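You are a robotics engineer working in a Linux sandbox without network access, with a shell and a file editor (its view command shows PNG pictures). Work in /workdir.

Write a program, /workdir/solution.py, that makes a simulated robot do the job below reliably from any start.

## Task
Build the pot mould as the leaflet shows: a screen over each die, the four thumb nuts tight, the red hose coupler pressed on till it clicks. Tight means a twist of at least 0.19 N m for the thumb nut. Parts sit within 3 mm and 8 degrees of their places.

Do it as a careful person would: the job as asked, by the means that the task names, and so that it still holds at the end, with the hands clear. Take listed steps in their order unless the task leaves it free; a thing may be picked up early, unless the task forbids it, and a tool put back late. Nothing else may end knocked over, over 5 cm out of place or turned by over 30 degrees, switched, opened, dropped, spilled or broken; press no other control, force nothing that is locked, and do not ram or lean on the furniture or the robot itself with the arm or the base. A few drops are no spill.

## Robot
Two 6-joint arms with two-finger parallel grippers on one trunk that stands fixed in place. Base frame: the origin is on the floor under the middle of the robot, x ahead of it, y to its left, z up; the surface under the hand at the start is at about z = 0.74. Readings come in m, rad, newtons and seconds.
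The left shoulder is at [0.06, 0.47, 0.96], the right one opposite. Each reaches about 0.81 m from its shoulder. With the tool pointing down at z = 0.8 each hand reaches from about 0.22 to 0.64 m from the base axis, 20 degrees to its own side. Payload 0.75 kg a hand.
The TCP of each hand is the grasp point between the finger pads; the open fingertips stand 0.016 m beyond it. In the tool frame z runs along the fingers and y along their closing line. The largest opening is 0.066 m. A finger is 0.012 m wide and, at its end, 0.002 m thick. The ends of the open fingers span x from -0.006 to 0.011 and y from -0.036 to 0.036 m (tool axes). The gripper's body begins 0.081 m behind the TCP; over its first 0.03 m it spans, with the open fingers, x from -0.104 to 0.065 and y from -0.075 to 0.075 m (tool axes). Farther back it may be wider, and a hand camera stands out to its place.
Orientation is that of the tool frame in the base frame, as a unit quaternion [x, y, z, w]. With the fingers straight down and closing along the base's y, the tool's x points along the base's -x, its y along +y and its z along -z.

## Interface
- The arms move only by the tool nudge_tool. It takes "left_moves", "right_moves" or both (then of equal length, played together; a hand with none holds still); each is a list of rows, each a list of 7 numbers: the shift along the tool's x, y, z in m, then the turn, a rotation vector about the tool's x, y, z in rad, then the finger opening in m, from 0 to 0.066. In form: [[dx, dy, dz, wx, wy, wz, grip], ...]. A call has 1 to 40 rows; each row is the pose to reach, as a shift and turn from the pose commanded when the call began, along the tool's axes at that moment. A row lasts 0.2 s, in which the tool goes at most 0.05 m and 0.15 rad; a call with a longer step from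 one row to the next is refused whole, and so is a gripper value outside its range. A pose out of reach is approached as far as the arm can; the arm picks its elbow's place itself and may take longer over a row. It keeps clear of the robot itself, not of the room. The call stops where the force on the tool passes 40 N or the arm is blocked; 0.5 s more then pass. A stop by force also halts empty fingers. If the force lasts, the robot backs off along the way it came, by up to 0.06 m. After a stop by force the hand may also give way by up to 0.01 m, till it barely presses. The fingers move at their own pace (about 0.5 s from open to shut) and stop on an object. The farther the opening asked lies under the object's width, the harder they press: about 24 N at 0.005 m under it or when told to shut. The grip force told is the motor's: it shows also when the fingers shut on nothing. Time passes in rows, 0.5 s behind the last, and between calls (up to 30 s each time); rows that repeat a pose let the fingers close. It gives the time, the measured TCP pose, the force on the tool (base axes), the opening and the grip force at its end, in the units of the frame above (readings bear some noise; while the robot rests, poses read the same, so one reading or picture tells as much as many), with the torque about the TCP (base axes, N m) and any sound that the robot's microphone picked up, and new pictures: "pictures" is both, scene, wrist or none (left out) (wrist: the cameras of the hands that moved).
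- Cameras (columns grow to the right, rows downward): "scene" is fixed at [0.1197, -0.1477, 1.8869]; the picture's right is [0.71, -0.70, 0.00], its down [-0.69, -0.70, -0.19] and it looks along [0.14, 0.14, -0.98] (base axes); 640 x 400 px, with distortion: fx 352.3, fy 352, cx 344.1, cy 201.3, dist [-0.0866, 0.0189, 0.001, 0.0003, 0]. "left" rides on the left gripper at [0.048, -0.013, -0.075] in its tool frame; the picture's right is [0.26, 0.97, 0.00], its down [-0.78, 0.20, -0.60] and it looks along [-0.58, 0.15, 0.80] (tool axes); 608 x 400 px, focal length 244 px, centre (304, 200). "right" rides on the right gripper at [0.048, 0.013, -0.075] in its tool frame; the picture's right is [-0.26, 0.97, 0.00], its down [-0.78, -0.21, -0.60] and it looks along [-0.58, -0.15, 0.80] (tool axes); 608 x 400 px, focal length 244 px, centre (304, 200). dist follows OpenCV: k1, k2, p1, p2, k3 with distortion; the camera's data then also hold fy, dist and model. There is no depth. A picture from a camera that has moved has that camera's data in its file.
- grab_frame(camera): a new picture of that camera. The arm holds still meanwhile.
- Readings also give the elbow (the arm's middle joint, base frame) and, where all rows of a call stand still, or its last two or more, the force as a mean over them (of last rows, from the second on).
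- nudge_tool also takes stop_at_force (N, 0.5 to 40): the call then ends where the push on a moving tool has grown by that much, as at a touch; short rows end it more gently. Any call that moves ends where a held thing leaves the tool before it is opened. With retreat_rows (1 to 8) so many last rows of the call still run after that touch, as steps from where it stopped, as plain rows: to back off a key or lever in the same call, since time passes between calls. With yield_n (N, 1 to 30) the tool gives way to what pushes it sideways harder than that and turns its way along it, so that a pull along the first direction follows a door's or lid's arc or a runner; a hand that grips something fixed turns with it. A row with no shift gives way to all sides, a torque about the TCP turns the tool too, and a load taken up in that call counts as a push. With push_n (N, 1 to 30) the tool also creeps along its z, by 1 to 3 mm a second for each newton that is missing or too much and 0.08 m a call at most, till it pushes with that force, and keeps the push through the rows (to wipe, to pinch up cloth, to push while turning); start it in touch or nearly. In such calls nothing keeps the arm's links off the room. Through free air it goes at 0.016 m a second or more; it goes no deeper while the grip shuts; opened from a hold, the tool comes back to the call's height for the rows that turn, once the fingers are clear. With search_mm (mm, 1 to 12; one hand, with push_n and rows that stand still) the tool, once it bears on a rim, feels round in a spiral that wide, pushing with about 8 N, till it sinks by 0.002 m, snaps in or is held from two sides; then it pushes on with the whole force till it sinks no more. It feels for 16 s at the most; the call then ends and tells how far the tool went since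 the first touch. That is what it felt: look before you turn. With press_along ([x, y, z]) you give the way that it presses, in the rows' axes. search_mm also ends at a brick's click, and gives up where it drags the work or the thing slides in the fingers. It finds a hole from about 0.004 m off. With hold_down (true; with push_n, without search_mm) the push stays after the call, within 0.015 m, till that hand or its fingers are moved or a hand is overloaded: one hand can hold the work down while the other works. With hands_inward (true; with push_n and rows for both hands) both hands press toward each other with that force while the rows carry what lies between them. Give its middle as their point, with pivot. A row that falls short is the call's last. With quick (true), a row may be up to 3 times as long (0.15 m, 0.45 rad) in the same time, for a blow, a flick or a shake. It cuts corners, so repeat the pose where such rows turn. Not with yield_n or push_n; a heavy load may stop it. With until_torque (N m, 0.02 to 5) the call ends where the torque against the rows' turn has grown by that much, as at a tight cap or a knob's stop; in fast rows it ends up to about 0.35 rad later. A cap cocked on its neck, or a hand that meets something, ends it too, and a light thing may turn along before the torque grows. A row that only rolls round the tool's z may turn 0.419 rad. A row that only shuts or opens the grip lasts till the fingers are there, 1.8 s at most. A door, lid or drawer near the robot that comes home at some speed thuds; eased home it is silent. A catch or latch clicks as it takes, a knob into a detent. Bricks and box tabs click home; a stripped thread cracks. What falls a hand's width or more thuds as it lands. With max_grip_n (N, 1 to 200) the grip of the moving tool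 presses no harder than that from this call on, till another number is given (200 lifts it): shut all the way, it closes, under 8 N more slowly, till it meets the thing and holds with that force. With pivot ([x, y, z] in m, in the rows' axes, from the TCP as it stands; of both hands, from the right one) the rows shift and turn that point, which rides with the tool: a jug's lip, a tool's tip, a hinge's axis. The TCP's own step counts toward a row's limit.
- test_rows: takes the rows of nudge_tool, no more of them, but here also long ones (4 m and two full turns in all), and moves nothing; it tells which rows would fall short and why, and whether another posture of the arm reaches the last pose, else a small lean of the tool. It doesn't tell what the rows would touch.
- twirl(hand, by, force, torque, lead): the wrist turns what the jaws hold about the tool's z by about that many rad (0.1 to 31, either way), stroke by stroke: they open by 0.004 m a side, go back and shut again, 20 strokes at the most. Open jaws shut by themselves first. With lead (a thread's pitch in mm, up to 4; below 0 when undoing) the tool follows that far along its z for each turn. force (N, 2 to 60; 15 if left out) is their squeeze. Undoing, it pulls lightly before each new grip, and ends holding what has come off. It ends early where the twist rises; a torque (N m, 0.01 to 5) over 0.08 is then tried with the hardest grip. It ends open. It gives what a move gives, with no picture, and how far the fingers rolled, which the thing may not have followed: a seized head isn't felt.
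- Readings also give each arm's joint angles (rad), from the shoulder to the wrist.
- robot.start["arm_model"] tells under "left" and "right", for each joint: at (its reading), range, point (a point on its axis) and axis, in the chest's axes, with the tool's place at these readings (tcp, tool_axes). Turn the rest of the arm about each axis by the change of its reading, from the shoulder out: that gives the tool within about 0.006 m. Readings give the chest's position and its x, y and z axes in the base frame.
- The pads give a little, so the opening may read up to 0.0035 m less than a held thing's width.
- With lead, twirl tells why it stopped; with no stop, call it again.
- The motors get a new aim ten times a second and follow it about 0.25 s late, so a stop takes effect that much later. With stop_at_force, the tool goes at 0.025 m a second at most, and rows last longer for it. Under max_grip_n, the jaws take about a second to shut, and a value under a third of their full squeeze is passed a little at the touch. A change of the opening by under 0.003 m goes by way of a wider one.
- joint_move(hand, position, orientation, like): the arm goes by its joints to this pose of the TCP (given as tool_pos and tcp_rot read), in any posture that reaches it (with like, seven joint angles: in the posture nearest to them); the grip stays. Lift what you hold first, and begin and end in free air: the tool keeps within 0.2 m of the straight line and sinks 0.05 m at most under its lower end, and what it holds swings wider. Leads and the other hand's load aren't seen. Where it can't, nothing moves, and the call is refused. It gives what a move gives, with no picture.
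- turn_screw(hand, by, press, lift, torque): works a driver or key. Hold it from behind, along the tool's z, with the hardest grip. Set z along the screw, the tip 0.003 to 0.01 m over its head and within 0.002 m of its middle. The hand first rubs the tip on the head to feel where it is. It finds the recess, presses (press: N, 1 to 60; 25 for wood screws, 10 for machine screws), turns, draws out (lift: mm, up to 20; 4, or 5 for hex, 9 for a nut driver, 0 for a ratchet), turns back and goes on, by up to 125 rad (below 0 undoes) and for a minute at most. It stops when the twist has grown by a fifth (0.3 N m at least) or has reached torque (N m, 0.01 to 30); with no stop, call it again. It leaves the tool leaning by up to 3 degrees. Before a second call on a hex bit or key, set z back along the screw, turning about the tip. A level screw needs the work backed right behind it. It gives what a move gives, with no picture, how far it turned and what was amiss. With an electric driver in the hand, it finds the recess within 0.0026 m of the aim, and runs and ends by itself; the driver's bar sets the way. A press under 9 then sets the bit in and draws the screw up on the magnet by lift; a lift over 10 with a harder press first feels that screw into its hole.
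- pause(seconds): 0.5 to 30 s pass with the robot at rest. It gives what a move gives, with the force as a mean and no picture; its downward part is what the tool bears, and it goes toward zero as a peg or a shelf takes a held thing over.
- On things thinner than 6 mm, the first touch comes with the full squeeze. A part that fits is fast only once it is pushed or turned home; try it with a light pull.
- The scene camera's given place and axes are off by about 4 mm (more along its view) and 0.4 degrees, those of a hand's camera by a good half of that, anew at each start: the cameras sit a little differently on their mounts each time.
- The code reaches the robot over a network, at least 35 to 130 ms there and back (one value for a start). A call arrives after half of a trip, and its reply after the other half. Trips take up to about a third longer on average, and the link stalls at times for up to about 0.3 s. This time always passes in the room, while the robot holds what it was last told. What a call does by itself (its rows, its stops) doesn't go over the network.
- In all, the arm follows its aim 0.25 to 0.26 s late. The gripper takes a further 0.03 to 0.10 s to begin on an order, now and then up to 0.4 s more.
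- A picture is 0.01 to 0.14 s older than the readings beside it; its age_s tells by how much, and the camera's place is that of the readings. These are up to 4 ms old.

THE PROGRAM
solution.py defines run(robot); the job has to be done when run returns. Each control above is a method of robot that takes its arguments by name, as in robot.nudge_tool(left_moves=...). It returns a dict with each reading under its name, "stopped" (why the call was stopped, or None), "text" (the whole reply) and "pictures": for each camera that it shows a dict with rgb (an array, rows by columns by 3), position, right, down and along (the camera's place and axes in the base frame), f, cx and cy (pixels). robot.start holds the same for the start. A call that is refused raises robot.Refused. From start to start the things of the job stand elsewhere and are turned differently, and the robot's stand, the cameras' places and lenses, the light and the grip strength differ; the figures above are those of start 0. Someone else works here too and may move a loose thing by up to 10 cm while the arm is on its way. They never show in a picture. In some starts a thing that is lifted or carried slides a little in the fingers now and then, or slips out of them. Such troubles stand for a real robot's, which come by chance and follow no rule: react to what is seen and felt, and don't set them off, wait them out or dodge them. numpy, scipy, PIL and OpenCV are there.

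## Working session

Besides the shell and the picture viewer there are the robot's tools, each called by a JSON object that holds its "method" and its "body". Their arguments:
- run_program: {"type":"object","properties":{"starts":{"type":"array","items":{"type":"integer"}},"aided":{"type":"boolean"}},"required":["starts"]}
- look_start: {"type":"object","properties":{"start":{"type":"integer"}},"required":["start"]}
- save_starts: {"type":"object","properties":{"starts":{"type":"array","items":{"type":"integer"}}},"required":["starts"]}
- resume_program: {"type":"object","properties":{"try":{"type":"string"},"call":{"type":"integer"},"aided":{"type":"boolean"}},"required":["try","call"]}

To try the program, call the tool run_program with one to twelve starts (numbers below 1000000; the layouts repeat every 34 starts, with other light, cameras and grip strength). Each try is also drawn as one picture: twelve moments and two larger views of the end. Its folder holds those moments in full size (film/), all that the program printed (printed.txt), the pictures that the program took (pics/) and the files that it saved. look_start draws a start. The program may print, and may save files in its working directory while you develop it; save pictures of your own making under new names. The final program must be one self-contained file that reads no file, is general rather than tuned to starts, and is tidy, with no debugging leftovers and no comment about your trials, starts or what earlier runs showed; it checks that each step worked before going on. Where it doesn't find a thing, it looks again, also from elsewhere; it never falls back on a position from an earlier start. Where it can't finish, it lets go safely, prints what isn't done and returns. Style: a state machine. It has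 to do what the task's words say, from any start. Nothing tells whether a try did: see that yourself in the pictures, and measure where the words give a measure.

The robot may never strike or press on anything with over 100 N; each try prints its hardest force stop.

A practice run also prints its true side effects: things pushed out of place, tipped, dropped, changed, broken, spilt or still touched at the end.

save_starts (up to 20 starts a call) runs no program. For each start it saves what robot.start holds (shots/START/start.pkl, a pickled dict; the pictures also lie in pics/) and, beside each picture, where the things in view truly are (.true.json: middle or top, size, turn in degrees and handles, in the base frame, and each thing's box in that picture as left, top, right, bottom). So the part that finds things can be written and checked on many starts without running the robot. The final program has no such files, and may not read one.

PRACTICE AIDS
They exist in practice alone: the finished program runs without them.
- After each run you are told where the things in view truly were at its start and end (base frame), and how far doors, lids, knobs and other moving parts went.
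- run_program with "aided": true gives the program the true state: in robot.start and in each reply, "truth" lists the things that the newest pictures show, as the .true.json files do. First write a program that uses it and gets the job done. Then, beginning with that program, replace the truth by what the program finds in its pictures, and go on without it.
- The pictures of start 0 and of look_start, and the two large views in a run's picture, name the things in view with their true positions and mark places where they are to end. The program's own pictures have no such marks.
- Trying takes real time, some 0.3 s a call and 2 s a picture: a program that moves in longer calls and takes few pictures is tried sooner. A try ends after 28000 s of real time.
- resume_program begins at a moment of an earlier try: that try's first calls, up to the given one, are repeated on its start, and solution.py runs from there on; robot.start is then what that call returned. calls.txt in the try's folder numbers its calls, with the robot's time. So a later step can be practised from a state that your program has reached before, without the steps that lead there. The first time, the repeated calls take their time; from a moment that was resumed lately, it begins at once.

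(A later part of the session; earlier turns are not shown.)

View /workdir/tmp/m.png

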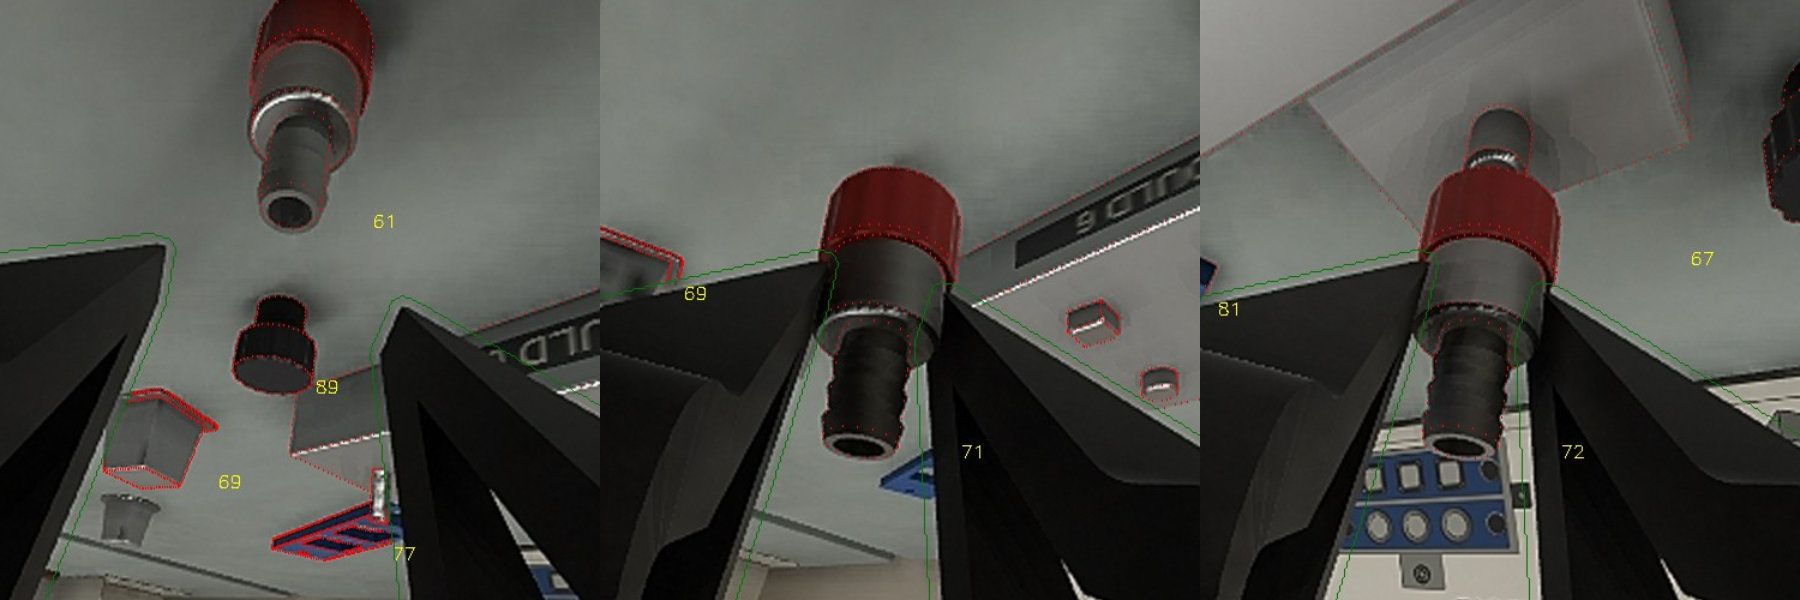

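```bash
cd /workdir && wc -l src/*.py dev/*.py && cat dev/build.sh && cat src/00_head.py src/10_geom.py src/20_parts.py
```

```text
    15 src/00_head.py
   168 src/10_geom.py
    73 src/20_parts.py
   270 src/30_picture.py
   240 src/40_arm.py
   286 src/50_world.py
    37 src/55_survey.py
    22 dev/a1.py
    45 dev/a10.py
    10 dev/a11.py
    10 dev/a12.py
    28 dev/a2.py
    14 dev/a3.py
    47 dev/a4.py
    49 dev/a5.py
    35 dev/a6.py
    20 dev/a7.py
    10 dev/a8.py
    24 dev/a9.py
    48 dev/debug.py
    34 dev/exp2.py
    11 dev/exp3.py
    23 dev/exp4.py
    16 dev/exp5.py
    30 dev/exp6.py
    17 dev/exp7.py
    62 dev/exp_base.py
    26 dev/exp_head.py
    97 dev/fit0.py
    22 dev/fit1.py
    22 dev/kin.py
    20 dev/layouts.py
    10 dev/mont.py
    25 dev/ortho.py
    14 dev/show.py
    19 dev/t_col.py
    21 dev/t_det.py
  1920 total
#!/bin/bash
# build.sh [experiment.py]: development build
cd /workdir
if [ -n "$1" ]; then cat src/00_head.py dev/debug.py src/[1-8]*.py "$@" > solution.py; else cat src/00_head.py dev/debug.py src/[1-9]*.py > solution.py; fi
(cd tmp; python3 -c "exec(open('../solution.py').read())")
"""Build the pot mould with two arms."""

from dataclasses import dataclass
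from functools import cached_property

import cv2
import numpy as np
from scipy.spatial.transform import Rotation

MM = 0.001
DEG = np.pi / 180
UP = np.array([0.0, 0.0, 1.0])
TABLE = 0.74


# ---------------------------------------------------------------------------------------------
# Poses
# ---------------------------------------------------------------------------------------------

def rot_y(a):
    c, s = np.cos(a), np.sin(a)
    return np.array([[c, 0, s], [0, 1, 0], [-s, 0, c]])


def rot_z(a):
    c, s = np.cos(a), np.sin(a)
    return np.array([[c, -s, 0], [s, c, 0], [0, 0, 1]])


def rot_of(vector):
    return cv2.Rodrigues(np.asarray(vector, float))[0]


def vec_of(rot):
    return Rotation.from_matrix(rot).as_rotvec()


def pose(place=(0, 0, 0), rot=None):
    out = np.eye(4)
    out[:3, 3] = place
    if rot is not None:
        out[:3, :3] = rot
    return out


def inverse(frame):
    return pose(-frame[:3, :3].T @ frame[:3, 3], frame[:3, :3].T)


def apply(frame, points):
    return np.asarray(points) @ frame[:3, :3].T + frame[:3, 3]


def nudged(frame, step):
    """The frame shifted and turned by a 6-vector along its own axes."""
    return frame @ pose(step[:3], rot_of(step[3:]))


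def between(first, second):
    """The 6-vector that nudges the first frame into the second."""
    delta = inverse(first) @ second
    return np.r_[delta[:3, 3], vec_of(delta[:3, :3])]


def shifted(frame, x=0.0, y=0.0, z=0.0):
    return pose((x, y, z)) @ frame


def yaw_of(frame):
    return np.arctan2(frame[1, 0] - frame[0, 1], frame[0, 0] + frame[1, 1])


def lean_of(frame):
    return np.arccos(np.clip(frame[2, 2], -1, 1))


def wrap(angle, period=2 * np.pi):
    return (angle + period / 2) % period - period / 2


def norm(vector):
    return float(np.linalg.norm(vector))


# ---------------------------------------------------------------------------------------------
# Shapes: convex solids whose edges are matched against pictures
# ---------------------------------------------------------------------------------------------

def disc(radius, x=0.0, y=0.0, sides=24):
    a = (np.arange(sides) + 0.5) * 2 * np.pi / sides
    return np.c_[x + radius * np.cos(a), y + radius * np.sin(a)]


def box(half_x, half_y, corner=0.0, x=0.0, y=0.0):
    points = []
    for k, (sx, sy) in enumerate(((1, 1), (-1, 1), (-1, -1), (1, -1))):
        for a in (np.linspace(0, 1, 3 if corner else 1) + k) * np.pi / 2:
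            points.append((x + sx * (half_x - corner) + corner * np.cos(a),
                           y + sy * (half_y - corner) + corner * np.sin(a)))
    return np.array(points)


class Solid:
    """A frustum between two outlines, with optional through holes. Arguments are in mm."""

    def __init__(self, z0, z1, bottom, top=None, holes=(), step=1.5):
        top = bottom if top is None else top
        self.samples = []
        lower, upper, normals = self.add_wall(z0, z1, bottom, top, step)
        for hole in holes:
            self.add_wall(z0, z1, hole[::-1], hole[::-1], step)
        self.samples = np.vstack(self.samples)
        self.corners = np.vstack([lower, upper])
        self.normals = np.vstack([normals, UP, -UP])
        self.offsets = np.r_[(normals * lower).sum(1), z1 * MM, -z0 * MM]
        self.middle = self.corners.mean(0)
        self.radius = np.linalg.norm(self.corners - self.middle, axis=1).max()
        self.holes = []
        for hole in holes:
            side = np.roll(hole, -1, 0) - hole
            out = np.c_[side[:, 1], -side[:, 0]] / np.linalg.norm(side, axis=1)[:, None]
            self.holes.append((out, (out * hole).sum(1) * MM))

    def add_wall(self, z0, z1, bottom, top, step):
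        """Sample a wall's edges as rows of: point, tangent, both face normals, length, sharpness."""
        lower = np.c_[bottom, np.full(len(bottom), z0)] * MM
        upper = np.c_[top, np.full(len(top), z1)] * MM
        normals = np.cross(np.roll(lower, -1, 0) - lower, upper - lower)
        normals /= np.linalg.norm(normals, axis=1)[:, None]
        for i, normal in enumerate(normals):
            j = (i + 1) % len(lower)
            for a, b, other in ((lower[i], lower[j], -UP), (upper[i], upper[j], UP),
                                (lower[i], upper[i], normals[i - 1])):
                length = norm(b - a)
                count = max(1, round(length / (step * MM)))
                points = a + np.outer((np.arange(count) + 0.5) / count, b - a)
                rest = np.r_[(b - a) / length, normal, other, length / count, normal @ other < 0.5]
                self.samples.append(np.c_[points, np.tile(rest, (count, 1))])
        return lower, upper, normals

    def hides(self, eye, points):
        """Which of the points this solid hides from the eye."""
        rays = points - eye
        to_middle = self.middle - eye
        along = rays @ to_middle / np.linalg.norm(rays, axis=1)
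        near = np.flatnonzero(to_middle @ to_middle - along ** 2 < self.radius ** 2)
        hidden = np.zeros(len(points), bool)
        if len(near):
            rate = rays[near] @ self.normals.T + 1e-12
            t = (self.offsets - 0.2 * MM - self.normals @ eye) / rate
            enter = np.where(rate < 0, t, 0).max(1)
            leave = np.where(rate > 0, t, 1).min(1).clip(max=1)
            hit = enter < leave
            for out, offsets in self.holes:
                through = [((eye[:2] + rays[near, :2] * s[:, None]) @ out.T < offsets + 0.2 * MM).all(1)
                           for s in (enter, leave)]
                hit &= ~(through[0] & through[1])
            hidden[near] = hit
        return hidden


class Shape:
    """A rigid set of solids; its origin is the middle of its foot."""

    def __init__(self, *solids):
        self.solids = solids
        self.samples = np.vstack([s.samples for s in solids])
        self.corners = np.vstack([s.corners for s in solids])

    def hides(self, eye, points):
        return np.any([s.hides(eye, points) for s in self.solids], axis=0)

    def edges(self, eye):
        """The samples that show as edges from the eye, and which of them are outlines."""
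        sight = eye - self.samples[:, :3]
        first = (sight * self.samples[:, 6:9]).sum(1) > 0
        second = (sight * self.samples[:, 9:12]).sum(1) > 0
        outline = first != second
        keep = np.flatnonzero(outline | (first & (self.samples[:, 13] > 0)))
        keep = keep[~self.hides(eye, self.samples[keep, :3])]
        return self.samples[keep], outline[keep]


# ---------------------------------------------------------------------------------------------
# The kit (sizes in mm)
# ---------------------------------------------------------------------------------------------

DECK, ROW, PITCH, STUD_Y, STUD_TOP = 31.5, 32, 60, 116, 53
NIPPLE_X, BLOCK_TOP = 94, 23.3
COLUMNS = (PITCH, 0, -PITCH)

PLATE = Shape(
    Solid(0, 31.1, box(67.1, 139.2), step=3),
    Solid(0, BLOCK_TOP, box(22.8, 31.6, x=88.8), step=3),
    Solid(0, 7.3, box(13.8, 163.9), step=2),
    Solid(BLOCK_TOP, 35, disc(6, NIPPLE_X, 0, 16)),
    *[Solid(31.1, 41, disc(7.9, ROW, y)) for y in COLUMNS],
    *[Solid(31.1, 41, box(7.7, 7.7, 0, -ROW, y)) for y in COLUMNS],
    *[Solid(31.1, STUD_TOP, disc(4, x, y, 16)) for x in (ROW, -ROW) for y in (STUD_Y, -STUD_Y)])


def bar_shape(window):
    holes = [window + (0, y) for y in COLUMNS] + [disc(4.65, 0, y, 16) for y in (STUD_Y, -STUD_Y)]
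    return Shape(Solid(0, 9.3, box(28.35, 128.9), holes=holes, step=2.5))


@dataclass(frozen=True, eq=False)
class Kind:
    name: str
    family: str
    colour: str
    folds: int          # how many turns about its axis look alike; 0 for a round part
    shape: Shape

    @cached_property
    def height(self):
        return self.shape.corners[:, 2].max()

    @cached_property
    def radius(self):
        return np.linalg.norm(self.shape.corners[:, :2], axis=1).max()


ROUND_DIE = Kind("round die", "die", "brass", 0, Shape(
    Solid(0, 32.6, disc(18.7, sides=40), disc(14, sides=40))))
SQUARE_DIE = Kind("square die", "die", "brass", 4, Shape(
    Solid(0, 32.6, box(16.7, 16.7, 2.6), box(12.6, 12.6, 2.6))))
ROUND_SCREEN = Kind("round screen", "screen", "steel", 0, Shape(
    Solid(0, 1.4, disc(26.2, sides=40)), Solid(1.4, 36.7, disc(21.3, sides=40), disc(16.1, sides=40))))
SQUARE_SCREEN = Kind("square screen", "screen", "steel", 4, Shape(
    Solid(0, 1.4, box(24.6, 24.6, 4.4)), Solid(1.4, 36.7, box(19, 19, 1.5), box(14.3, 14.3, 1.5))))
ROUND_BAR = Kind("round-hole bar", "bar", "blue", 2, bar_shape(disc(22.95, sides=40)))
SQUARE_BAR = Kind("square-hole bar", "bar", "blue", 2, bar_shape(box(20.7, 20.7, 4.3)))
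NUT = Kind("thumb nut", "nut", "black", 0, Shape(Solid(0, 14.8, disc(8.6)), Solid(14.8, 26.9, disc(13.6))))
COUPLER = Kind("hose coupler", "coupler", "red", 0, Shape(
    Solid(0, 12.2, disc(11.8)), Solid(12.2, 25.2, disc(9.7)), Solid(25.2, 42.9, disc(5.6, sides=16))))
BASE = Kind("base plate", "plate", "steel", 1, PLATE)

KINDS = (ROUND_DIE, SQUARE_DIE, ROUND_SCREEN, SQUARE_SCREEN, ROUND_BAR, SQUARE_BAR, NUT, COUPLER)
COUNTS = {"bar": 2, "die": 6, "nut": 4, "coupler": 1, "screen": 6}

# One finger in the tool frame, y counted from its pad: its outline as the hand's camera sees it,
# and convex pieces that cover it.
FINGER_OUTLINE = np.array([[[16.95, 19.5, -25], [8.6, 2.25, 15.65]], [[6.5, 0.1, 15.6], [-0.9, 0, 15.4]],
                           [[-0.9, 0, 15.4], [-14.5, 3.7, -22.7]]]) * MM
FINGER_PIECES = [np.array(piece) * MM for piece in (
    [[8.6, 0, 15.7], [8.6, 2.3, 15.7], [-1, 0, 15.5], [-1, 2.3, 15.5], [24, 34, -59], [24, 7, -59],
     [-28, 7, -59], [-28, 34, -59]],
    [[x, y, z] for y in (7, 30) for x, z in ((14, -36), (22, -40), (25, -48), (22, -56), (15, -59),
                                             (15, -80), (-28, -80), (-28, -59))])]


def both_fingers(points, opening):
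    return [(points + (0, opening / 2, 0)) * (1, side, 1) for side in (1, -1)]
```

```bash
cd /workdir && cat src/30_picture.py
```

```text
# ---------------------------------------------------------------------------------------------
# Pictures and edge matching
# ---------------------------------------------------------------------------------------------

class Picture:
    """One camera picture. `frame` is the camera's pose; `blind` marks pixels that show the robot."""

    def __init__(self, data):
        self.rgb = data["rgb"]
        axes = np.array([data["right"], data["down"], data["along"]]).T
        self.frame = pose(data["position"], Rotation.from_matrix(axes).as_matrix())
        self.focal = np.array([data["f"], data.get("fy", data["f"])])
        self.centre = np.array([data["cx"], data["cy"]]) - 0.5
        self.distortion = data.get("dist")
        self.size = np.array(self.rgb.shape[1::-1])
        self.blind = np.zeros(self.rgb.shape[:2], np.uint8)
        self.blind[:3] = self.blind[-3:] = self.blind[:, :3] = self.blind[:, -3:] = 1
        logs = cv2.GaussianBlur(np.log(self.rgb.astype(np.float32) + 25), (0, 0), 0.8)
        self.tones = logs @ np.float32([[1 / 3, 1 / 3, 1 / 3], [0.7, 0, -0.7], [0.5, -1, 0.5]]).T
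        self.slopes = [cv2.Sobel(self.tones, cv2.CV_32F, dx, 1 - dx, scale=1 / 8) for dx in (1, 0)]

    def project(self, points):
        """Pixels of points that are given in the camera's frame."""
        flat = points[..., :2] / np.maximum(points[..., 2:], 5 * MM)
        if self.distortion is not None:
            k1, k2, p1, p2, k3 = self.distortion
            x, y = flat[..., 0], flat[..., 1]
            r = np.minimum(x * x + y * y, 2)
            gain = 1 + r * (k1 + r * (k2 + r * k3))
            flat = np.stack([x * gain + 2 * p1 * x * y + p2 * (r + 2 * x * x),
                             y * gain + 2 * p2 * x * y + p1 * (r + 2 * y * y)], -1)
        return flat * self.focal + self.centre

    def pixels(self, points):
        """Pixels of points that are given in the base frame."""
        return self.project(apply(inverse(self.frame), points))

    def cover(self, mask, points, rim=0):
        """Paint the convex hull of points in the camera's frame into the mask."""
        hull = cv2.convexHull(self.project(points).clip(-4000, 4000).round().astype(np.int32))
        cv2.fillConvexPoly(mask, hull, 1)
        if rim:
            cv2.polylines(mask, [hull], True, 1, 2 * rim)

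    @staticmethod
    def sample(image, pixels):
        grid = np.float32(pixels if pixels.ndim == 3 else pixels[None])
        values = cv2.remap(image, grid, None, cv2.INTER_LINEAR, borderMode=cv2.BORDER_REPLICATE)
        return values if pixels.ndim == 3 else values[0]

    def shows(self, pixels):
        return self.sample(self.blind, pixels) == 0

    def contrast(self, pixels, normals):
        """Edge strength across each normal (N, 2) at its row of pixels (N, K, 2)."""
        gx, gy = (self.sample(slope, pixels) for slope in self.slopes)
        nx, ny = np.float32(normals).T[:, :, None, None]
        across, along = gx * nx + gy * ny, gx * ny - gy * nx
        return np.maximum(np.sqrt(np.einsum("ijk,ijk->ij", across, across))
                          - np.sqrt(np.einsum("ijk,ijk->ij", along, along)), 0)

    @cached_property
    def colours(self):
        """Masks of the kit's colours, judged against the table's own colour."""
        grid = np.mgrid[0.3:0.66:0.01, -0.5:0.5:0.01].reshape(2, -1).T
        spots = self.pixels(np.c_[grid, np.full(len(grid), TABLE)])
        spots = spots[self.shows(spots)]
        table = np.median(self.sample(self.tones, spots) if len(spots) > 50 else self.tones[self.blind == 0], 0)
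        light, warm, pink = np.moveaxis(self.tones - table, 2, 0)
        red = (warm > 0.06) & (pink > 0.025 + 0.35 * warm)
        brass = (warm > 0.28) & (pink < 0.1 * warm)
        blue = warm < -0.25
        plain = ~(red | brass | blue)
        busy = np.hypot(self.slopes[0][..., 0], self.slopes[1][..., 0]) > 0.025
        masks = {"red": red, "brass": brass, "blue": blue, "black": plain & (light < -0.36),
                 "steel": plain & (busy | (light > 0.25) | (light < -0.25) | (pink > 0.013)),
                 "table": (abs(light) < 0.36) & (abs(warm) < 0.035) & (abs(pink) < 0.016)}
        return {name: np.float32(mask & (self.blind == 0)) for name, mask in masks.items()}


class Contour:
    """The edge points of a shape that a picture can show, for a pose in the camera's frame."""

    def __init__(self, picture, shape, relative, screens=(), most=500):
        self.picture = picture
        samples, outline = shape.edges(inverse(relative)[:3, 3])
        points = apply(relative, samples[:, :3])
        pixels = picture.project(points)
        tangents = (picture.project(points + 1e-5 * samples[:, 3:6] @ relative[:3, :3].T) - pixels) / 1e-5
        scale = np.linalg.norm(tangents, axis=1) + 1e-9
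        weights = np.minimum(scale * samples[:, 12] / 3, 1) * np.where(outline, 1, 0.4)
        keep = np.flatnonzero((points[:, 2] > 0.02) & picture.shows(pixels))
        for other, other_relative in screens:
            if len(keep):
                back = inverse(other_relative)
                keep = keep[~other.hides(back[:3, 3], apply(back, points[keep]))]
        self.share = weights[keep].sum() / (weights.sum() + 1e-9)
        stride = len(keep) / most
        if stride > 1:
            keep, weights = keep[(np.arange(most) * stride).astype(int)], weights * stride
        self.points, self.weights = samples[keep, :3], weights[keep]
        self.normals = np.c_[tangents[keep, 1], -tangents[keep, 0]] / scale[keep, None]
        self.amount = self.weights.sum()

    @classmethod
    def of_lines(cls, picture, lines, relative):
        """A contour made of straight lines (N, 2, 3) that are all in view."""
        contour, count = cls.__new__(cls), 24
        along = np.linspace(0.1, 0.9, count)[:, None]
        tangents = np.diff(picture.project(apply(relative, lines)), axis=1)[:, 0]
        normals = tangents[:, ::-1] * (1, -1) / np.linalg.norm(tangents, axis=1)[:, None]
        contour.picture, contour.normals = picture, np.repeat(normals, count, 0)
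        contour.points = np.vstack([a + along * (b - a) for a, b in lines])
        contour.weights, contour.amount = np.ones(len(contour.points)), len(contour.points)
        return contour

    def scores(self, pixels):
        """How well the contour lies on edges for each of K placements (N, K, 2)."""
        contrast = self.picture.contrast(pixels, self.normals)
        return self.weights @ (self.picture.shows(pixels) * contrast / (contrast + 0.03)) / self.amount

    def measure(self, relative, reach):
        """Each point's distance to the likeliest edge, its weight, and its rate with the pose."""
        points = apply(relative, self.points)
        steps = np.arange(-reach - 1, reach + 1.01, 0.5)
        pixels = self.picture.project(points)[:, None] + self.normals[:, None] * steps[:, None]
        profile = self.picture.contrast(pixels, self.normals)
        inner = profile[:, 2:-2]
        peaks = (inner >= profile[:, 1:-3]) & (inner > profile[:, 3:-1]) & self.picture.shows(pixels[:, 2:-2])
        merit = peaks * inner / (inner + 0.03) * np.exp(-(steps[2:-2] / reach) ** 2)
        best, rows = merit.argmax(1) + 2, np.arange(len(points))
        before, peak, after = (profile[rows, best + k] for k in (-2, 0, 2))
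        gaps = steps[best] + np.clip((before - after) / np.minimum(before - 2 * peak + after, -1e-6) / 2, -0.5, 0.5)
        weights = self.weights * (merit.max(1) > 0) * peak ** 2 / (peak ** 2 + 0.012 ** 2)
        pull = np.c_[self.normals, -(self.normals * points[:, :2]).sum(1) / points[:, 2]]
        pull = pull * self.picture.focal[0] / points[:, 2:] @ relative[:3, :3]
        return gaps, weights, np.c_[pull, np.cross(self.points, pull)]

    def equations(self, relative, reach):
        """Robust normal equations for a nudge of the pose."""
        gaps, weights, rates = self.measure(relative, reach)
        weights = weights / (1 + (gaps / (0.6 * reach)) ** 2) ** 2 / (0.5 * reach) ** 2
        return rates.T @ (rates * weights[:, None]), rates.T @ (weights * gaps)

    def quality(self, relative):
        """The share of the contour that lies on an edge."""
        gaps, weights, _ = self.measure(relative, 2)
        slack = 0.5 + 0.25 * MM * self.picture.focal[0] / norm(relative[:3, 3])
        return float(weights @ np.exp(-0.5 * (gaps / slack) ** 2) / self.amount)


def fit_alone(picture, shape, frame, spread, screens=(), reaches=(4, 3, 3, 2, 2, 1.5)):
    """Fit one shape with the camera held fixed. Gives its pose, the quality and the share in view."""
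    start = relative = inverse(picture.frame) @ frame
    prior = np.diag(np.maximum(spread, 1e-6) ** -2.0)
    for count, reach in enumerate(reaches):
        if count % 3 == 0:
            contour = Contour(picture, shape, relative, screens, most=250)
            if contour.amount < 3:
                return frame, 0.0, 0.0
        matrix, vector = contour.equations(relative, reach)
        relative = nudged(relative, np.linalg.solve(matrix + prior, vector - prior @ between(start, relative)))
    return picture.frame @ relative, contour.quality(relative), contour.share


def sweep(picture, shape, frames, offsets, screens=(), keep=1):
    """Try each pose at each offset (base frame) and give the best few poses."""
    found = []
    for frame in frames:
        contour = Contour(picture, shape, inverse(picture.frame) @ frame, screens, most=110)
        if contour.amount > 3 and contour.share > 0.15:
            points = apply(frame, np.vstack([contour.points, contour.points.mean(0)]))
            pixels = picture.pixels(points)[:, None]
            rates = (picture.pixels(points[:, None] + np.eye(3) * 1e-5) - pixels) / 1e-5
            common = np.float32(picture.pixels(points[-1] + offsets) - pixels[-1])
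            own = np.float32(offsets) @ np.float32(rates[:-1] - rates[-1])
            scores = contour.scores(np.float32(pixels[:-1]) + common + own)
            found.append((scores.max(), shifted(frame, *offsets[scores.argmax()])))
    return [frame for _, frame in sorted(found, key=lambda entry: -entry[0])[:keep]]


def level_grid(reach, step):
    line = np.linspace(-reach, reach, 2 * int(np.ceil(reach / step)) + 1)
    return np.stack(np.meshgrid(line, line, [0.0]), -1).reshape(-1, 3)


def standing_spread(kind, shift, turn=10 * DEG):
    """How far a part that stands on a level surface may be from its believed pose."""
    return np.array([shift, shift, 0, 0, 0, turn if kind.folds else 0])


def held_spread(kind):
    return np.array([1.5 * MM] * 3 + [2.5 * DEG] * 2 + [2.5 * DEG if kind.folds else 0])


# ---------------------------------------------------------------------------------------------
# Finding things
# ---------------------------------------------------------------------------------------------

WORK_AREA = np.mgrid[0.16:0.86:0.003, -0.82:0.82:0.003].transpose(1, 2, 0)
BLOBS = {"bar": (5, 35, 0.12), "die": (17, 9, 0.35), "nut": (18, 7, 0.33), "coupler": (7, 6, 0.03),
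         "screen": (18, 11, 0.33)}     # height of the colour and blur in mm, least share of it


@dataclass
class Sighting:
    kind: Kind
    frame: np.ndarray
    merit: float


def find_plate(picture):
    starts = [pose((x, y, TABLE), rot_z(yaw * DEG))
              for x in (0.42, 0.58) for y in (-0.24, -0.08, 0.08, 0.24) for yaw in (-8, -4, 0, 4, 8)]
    fits = [fit_alone(picture, PLATE, frame, standing_spread(BASE, 10 * MM))
            for frame in sweep(picture, PLATE, starts, level_grid(0.08, 3 * MM), keep=6)]
    frame, quality, _ = max(fits, key=lambda fit: fit[1], default=(None, 0, 0))
    return Sighting(BASE, frame, quality)


def colour_spots(picture, family, known):
    """Places on the table where the picture shows the family's colour outside the known things."""
    height, blur, least = BLOBS[family]
    colour = next(kind.colour for kind in KINDS if kind.family == family)
    places = np.dstack([WORK_AREA, np.full(WORK_AREA.shape[:2], TABLE + height * MM)])
    pixels = picture.pixels(places)
    plan = picture.sample(picture.colours[colour] * (known == 0), pixels)
    table = picture.sample(np.maximum(picture.colours["table"], 0.5 * np.float32(known | picture.blind)), pixels)
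    share = cv2.GaussianBlur(plan, (0, 0), blur / 3) - 0.6 * cv2.GaussianBlur(plan, (0, 0), blur)
    peaks = (share > least) & (share == cv2.dilate(share, np.ones((9, 9))))
    peaks = np.argwhere(peaks & (cv2.GaussianBlur(table, (0, 0), 12) > 0.25))
    peaks = sorted(peaks, key=lambda at: -share[tuple(at)])[:2 * COUNTS[family] + 3]
    return [np.r_[WORK_AREA[tuple(at)], TABLE] for at in peaks]


def colour_merit(picture, kind, frame, known):
    """How far the part's pixels have its colour, and those round it the table's (0 to 1)."""
    relative = inverse(picture.frame) @ frame
    body, painted = np.zeros_like(picture.blind), np.zeros_like(picture.blind)
    for solid in kind.shape.solids:
        picture.cover(body, apply(relative, solid.corners))
        picture.cover(painted, apply(relative, solid.corners), rim=2)
    free = (picture.blind == 0) & (known == 0)
    inside = (body > 0) & free
    around = (cv2.dilate(painted, np.ones((5, 5))) > painted) & free
    if not inside.any() or not around.any():
        return 0.0
    colour, usual = {"bar": ("blue", 0.55), "coupler": ("red", 0.04), "screen": ("steel", 0.7)}.get(
        kind.family, (kind.colour, 0.85))
    return float(min(picture.colours[colour][inside].mean() / usual, 1)
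                 * min(1.5 * picture.colours["table"][around].mean(), 1))


def identify(picture, family, place, screens, known):
    """The part of the family that best explains the picture near a place on the table."""
    pixel = norm(place - picture.frame[:3, 3]) / picture.focal[0]
    offsets = level_grid(0.1, 4 * MM) if family == "bar" else level_grid(16 * MM, min(2 * pixel, 2 * MM))
    best = Sighting(None, None, 0.0)
    for kind in KINDS:
        if kind.family == family:
            yaws = {0: [0], 2: range(0, 180, 4), 4: range(0, 90, 10)}[kind.folds]
            starts = [pose(place, rot_z(yaw * DEG)) for yaw in yaws]
            for start in sweep(picture, kind.shape, starts, offsets, screens if family != "bar" else (), keep=2):
                frame, quality, share = fit_alone(picture, kind.shape, start, standing_spread(kind, 5 * MM), screens)
                merit = quality * min(share / 0.6, 1) * colour_merit(picture, kind, frame, known)
                if merit > best.merit:
                    best = Sighting(kind, frame, merit)
    return best
```

```bash
cd /workdir && cat src/40_arm.py
```

```text
# ---------------------------------------------------------------------------------------------
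# Arms
# ---------------------------------------------------------------------------------------------

UPPER_ARM, UPPER_KINK, FOREARM, HAND = 0.30586, 0.1961, 0.3, 0.1997
JOINT_LOW = np.array([-3.0, -1.8, 0.36, -3.0, 0.1, -3.03])
JOINT_HIGH = np.array([3.0, 1.215, 3.0, 3.0, 2.18, 3.03])
WIDE = 0.066
DOWN = np.diag([-1.0, 1.0, -1.0])
PINCH = np.array([3.7, 0, 14.5]) * MM       # where the fingertips meet a part, in the tool frame

# How far an arm may differ from its readings: shoulder place and tilt, joint zeros, link lengths,
# sag of the three lifting joints, and the hand's seat on the wrist.
ARM_SPREAD = np.r_[[5 * MM] * 3, [0.003] * 2, 0.012, 0.012, 0.02, 0.04, 0.04, 0.06, [1.5 * MM] * 2,
                   [0.008] * 3, [1.5 * MM] * 3, [0.005] * 2]


class Trouble(Exception):
    """A step did not work out."""


def hand_pose(place, yaw, tilt):
    """The tool with its fingertips at a place, leaning by `tilt` from straight down toward `yaw`."""
    return pose(place, rot_z(yaw) @ rot_y(-tilt) @ DOWN) @ pose(-PINCH)


def hand_angles(frame):
    yaw = np.arctan2(-frame[0, 1], frame[1, 1])
    return yaw, np.arctan2(-frame[2, 0], -frame[2, 2])


def sag(joints):
    """How far the joints hang from their aims."""
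    return np.array([0, 0.010 + 0.015 * np.sin(joints[1] + UPPER_KINK), 0.010, 0, 0, 0])


def slack(joints):
    """How far the joints trail their aims."""
    return np.array([0.004, 0, 0, 0.002, 0.003, 0.0045]) + 0.62 * sag(joints)


class Arm:
    """One arm: its calibrated kinematics, its camera and its moves, which are made in joint space.

    `joints` are the angles as read, `aim` the commanded ones. Poses are true ones unless they are
    called nominal.
    """

    def __init__(self, robot, side, belief):
        self.robot, self.side = robot, side
        self.sign = 1 if side == "left" else -1
        start = robot.start
        self.shoulder = np.round(np.add(start["chest position"], start["arm_model"][side]["point"][1]), 3)
        self.mount = pose((0.048, -0.0127 * self.sign, -0.075),
                          rot_z(self.sign * 165.16 * DEG) @ rot_y(36.65 * DEG) @ rot_z(-90 * DEG))
        self.block = belief.add(ARM_SPREAD)
        self.errors = np.zeros(len(ARM_SPREAD))
        self.senses = np.array([-self.sign, 1, 1, -self.sign, 1, -self.sign])
        self.trim = np.zeros(6)
        self.synced = False
        self.held = None
        self.heard = ""
        self.read(start)
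        self.aim = self.goal = self.joints
        self.grip = self.opening

    # Kinematics

    def forward(self, joints, errors=None):
        """The tool's pose at these readings: the nominal one, or with the given errors."""
        e = np.zeros(len(ARM_SPREAD)) if errors is None else errors
        q = joints + e[5:11]
        q[[1, 2, 4]] += e[13:16] * np.sin([q[1] + UPPER_KINK, q[1] + q[2], q[1] + q[2] + q[4]])
        turn = rot_of((e[3], e[4], 0)) @ rot_z(q[0])
        elbow = self.shoulder + e[:3] + turn @ rot_y(q[1] + UPPER_KINK)[:, 2] * (UPPER_ARM + e[11])
        turn = turn @ rot_y(q[1] + q[2])
        wrist = pose(elbow + turn[:, 2] * (FOREARM + e[12]), turn @ rot_z(q[3]) @ rot_y(q[4]) @ rot_z(q[5]))
        return nudged(wrist, np.r_[e[16:19] + HAND * UP, e[19:21], 0])

    def nominal_joints(self, frame):
        """Joint angles for a nominal pose; beyond reach the elbow's bend goes on below zero."""
        wrist = frame[:3, 3] - HAND * frame[:3, 2] - self.shoulder
        cosine = (wrist @ wrist - UPPER_ARM ** 2 - FOREARM ** 2) / (2 * UPPER_ARM * FOREARM)
        bend = np.arccos(np.clip(cosine, -1, 1))
        heading = np.arctan2(wrist[1], wrist[0])
        lift = (np.arctan2(np.hypot(*wrist[:2]), wrist[2])
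                - np.arctan2(FOREARM * np.sin(bend), UPPER_ARM + FOREARM * np.cos(bend)))
        m = (rot_z(heading) @ rot_y(lift + bend)).T @ frame[:3, :3]
        return np.array([heading, lift - UPPER_KINK, bend + UPPER_KINK - max(cosine - 1, 0),
                         np.arctan2(m[1, 2], m[0, 2]), np.arccos(np.clip(m[2, 2], -1, 1)),
                         np.arctan2(m[2, 1], -m[2, 0])])

    def solve(self, frame):
        """The readings at which the tool truly has this pose."""
        joints = self.nominal_joints(frame)
        for _ in range(3):
            slip = inverse(self.forward(joints, self.errors)) @ self.forward(joints)
            joints = self.nominal_joints(frame @ slip)
        return joints

    def jacobian(self, joints):
        """The TCP's velocity and spin (base frame) for each joint's turn."""
        here = self.forward(joints)
        steps = [between(here, self.forward(joints + 1e-5 * unit)) / 1e-5 for unit in np.eye(6)]
        return np.kron(np.eye(2), here[:3, :3]) @ np.array(steps).T

    @property
    def tool(self):
        return self.forward(self.joints, self.errors)

    def camera_frame(self, errors):
        return self.forward(self.joints, errors) @ self.mount

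    def heading(self, place):
        return np.arctan2(place[1] - self.shoulder[1], place[0] - self.shoulder[0])

    # Readings

    def read(self, reply):
        joints = np.delete(reply[self.side + "_joint angles"], 2) * self.senses
        miss = reply[self.side + "_tool_pos"] - self.forward(joints)[:3, 3]
        rates = self.jacobian(joints)[:3]
        self.joints = joints + rates.T @ np.linalg.solve(rates @ rates.T + 0.1 * np.eye(3), miss)
        self.opening = min(reply[self.side + "_width"], WIDE)
        self.squeeze = reply[self.side + "_finger_force"]
        self.force = np.array(reply[self.side + "_force"])
        self.moment = np.array(reply[self.side + "_moment"])
        self.heard += reply.get("text", "")
        self.reply = reply

    def picture(self):
        """A new picture of the hand's camera with the fingers masked."""
        picture = Picture(self.robot.grab_frame(camera=self.side)["pictures"][self.side])
        picture.frame = self.camera_frame(self.errors)
        for piece in FINGER_PIECES:
            for points in both_fingers(piece, self.opening):
                picture.cover(picture.blind, apply(inverse(self.mount), points), rim=4)
        return picture

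    def fit_mount(self):
        """Find the camera's place on the hand from the outline of the fingertips. True if it fits."""
        picture = Picture(self.robot.grab_frame(camera=self.side)["pictures"][self.side])
        lines = np.vstack(both_fingers(FINGER_OUTLINE, self.opening))
        contour = Contour.of_lines(picture, lines, inverse(self.mount))
        prior = np.diag(np.array([3 * MM] * 3 + [0.002] * 3) ** -2)
        fits = []
        for offset in level_grid(2 * MM, 2 * MM):
            relative = inverse(self.mount) @ pose(offset)
            for reach in (8, 8, 6, 6, 4, 4, 3, 2, 2):
                matrix, vector = contour.equations(relative, reach)
                so_far = between(inverse(self.mount), relative)
                relative = nudged(relative, np.linalg.solve(matrix + prior, vector - prior @ so_far))
            fits.append((contour.quality(relative), relative))
        quality, relative = max(fits, key=lambda fit: fit[0])
        log("mount", self.side, "%.2f" % quality, between(self.mount, inverse(relative)) * 1e3)
        if quality > 0.75:
            self.mount = inverse(relative)
        return quality > 0.75

    # Moves

    def divided(self, start, stops, shift, turn):
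        """Joint angles that lead from the start through the stops in steps of at most this size."""
        rows = [start]
        for stop in stops:
            frames = [self.forward(joints) for joints in np.linspace(rows[-1], stop, 4)]
            steps = [between(a, b) for a, b in zip(frames, frames[1:])]
            need = 3 * max(max(norm(step[:3]) / shift, norm(step[3:]) / turn) for step in steps)
            rows += list(np.linspace(rows[-1], stop, int(need) + 2)[1:])
        return rows[1:]

    def command(self, aims):
        """Send these motor aims as rows."""
        aims = self.divided(self.aim, np.clip(aims, JOINT_LOW, JOINT_HIGH), 0.049, 0.148)
        while aims:
            origin, rows = self.forward(self.aim), []
            while aims and len(rows) < 40 and (not rows or norm(rows[-1][3:6]) < 2.6):
                self.aim = aims.pop(0)
                trace(self)
                rows.append([*between(origin, self.forward(self.aim)).tolist(), self.grip])
            reply = self.robot.nudge_tool(**{self.side + "_moves": rows})
            self.read(reply)
            note(self, reply)
            if reply["stopped"] or "out of reach" in reply["text"]:
                self.aim, self.synced = self.joints - sag(self.joints), False
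                raise Trouble(f"the {self.side} arm fell short: {reply['stopped'] or 'out of reach'}")

    def sync(self):
        """In free air, command the present pose outright, so that the aim is known exactly."""
        joints = np.clip(self.joints - sag(self.joints), JOINT_LOW, JOINT_HIGH)
        frame = self.forward(joints)
        self.read(self.robot.joint_move(
            hand=self.side, position=frame[:3, 3].tolist(), like=np.insert(joints * self.senses, 2, 0).tolist(),
            orientation=Rotation.from_matrix(frame[:3, :3]).as_quat().tolist()))
        self.aim, self.synced = joints, True

    def follow(self, goals, pace=1.0):
        """Lead the joints through these readings, allowing for their sag and slack."""
        goals = np.array(self.divided(self.joints, goals, 0.045 * pace, 0.135 * max(pace, 0.5)))
        ways = np.clip(np.diff(goals, axis=0, prepend=[self.joints]) / 0.002, -1, 1)
        self.command([goal - sag(goal) + way * slack(goal) - self.trim for goal, way in zip(goals, ways)])
        self.goal = goals[-1]

    def go(self, *frames, pace=1.0):
        self.follow([self.solve(frame) for frame in frames], pace)

    def travel(self, frame, pace=1.0):
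        """Swing the hand to a pose, changing its height, reach, yaw and tilt evenly."""
        def polar(tool):
            wrist = apply(tool, -HAND * UP)
            yaw, tilt = hand_angles(tool)
            heading = self.heading(wrist)
            return heading, norm((wrist - self.shoulder)[:2]), wrist[2], wrap(yaw - heading), tilt
        frames = []
        for heading, radius, height, turn, tilt in np.linspace(polar(self.tool), polar(frame), 4)[1:-1]:
            wrist = np.r_[self.shoulder[:2], height] + rot_z(heading)[:, 0] * radius
            frames.append(hand_pose(wrist, heading + turn, tilt) @ pose(PINCH + HAND * UP))
        self.trim = np.zeros(6)
        self.go(*frames, frame, pace=pace)

    def learn(self, gain):
        """In free air, trim the aim by part of what the joints fell short."""
        self.trim = np.clip(self.trim + gain * (self.joints - self.goal), -0.02, 0.02)

    def miss(self, frame):
        return apply(self.tool, PINCH) - apply(frame, PINCH)

    def settle(self, frame, tolerance, tries=4):
        for _ in range(tries):
            self.go(frame, pace=0.3)
            self.learn(0.5)
            log("  settle", self.miss(frame) * 1e3)
            if norm(self.miss(frame) * (1, 1, 0.5)) < tolerance:
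                break

        self.grip = float(np.clip(opening, 0, WIDE))
        self.command([self.aim])
```

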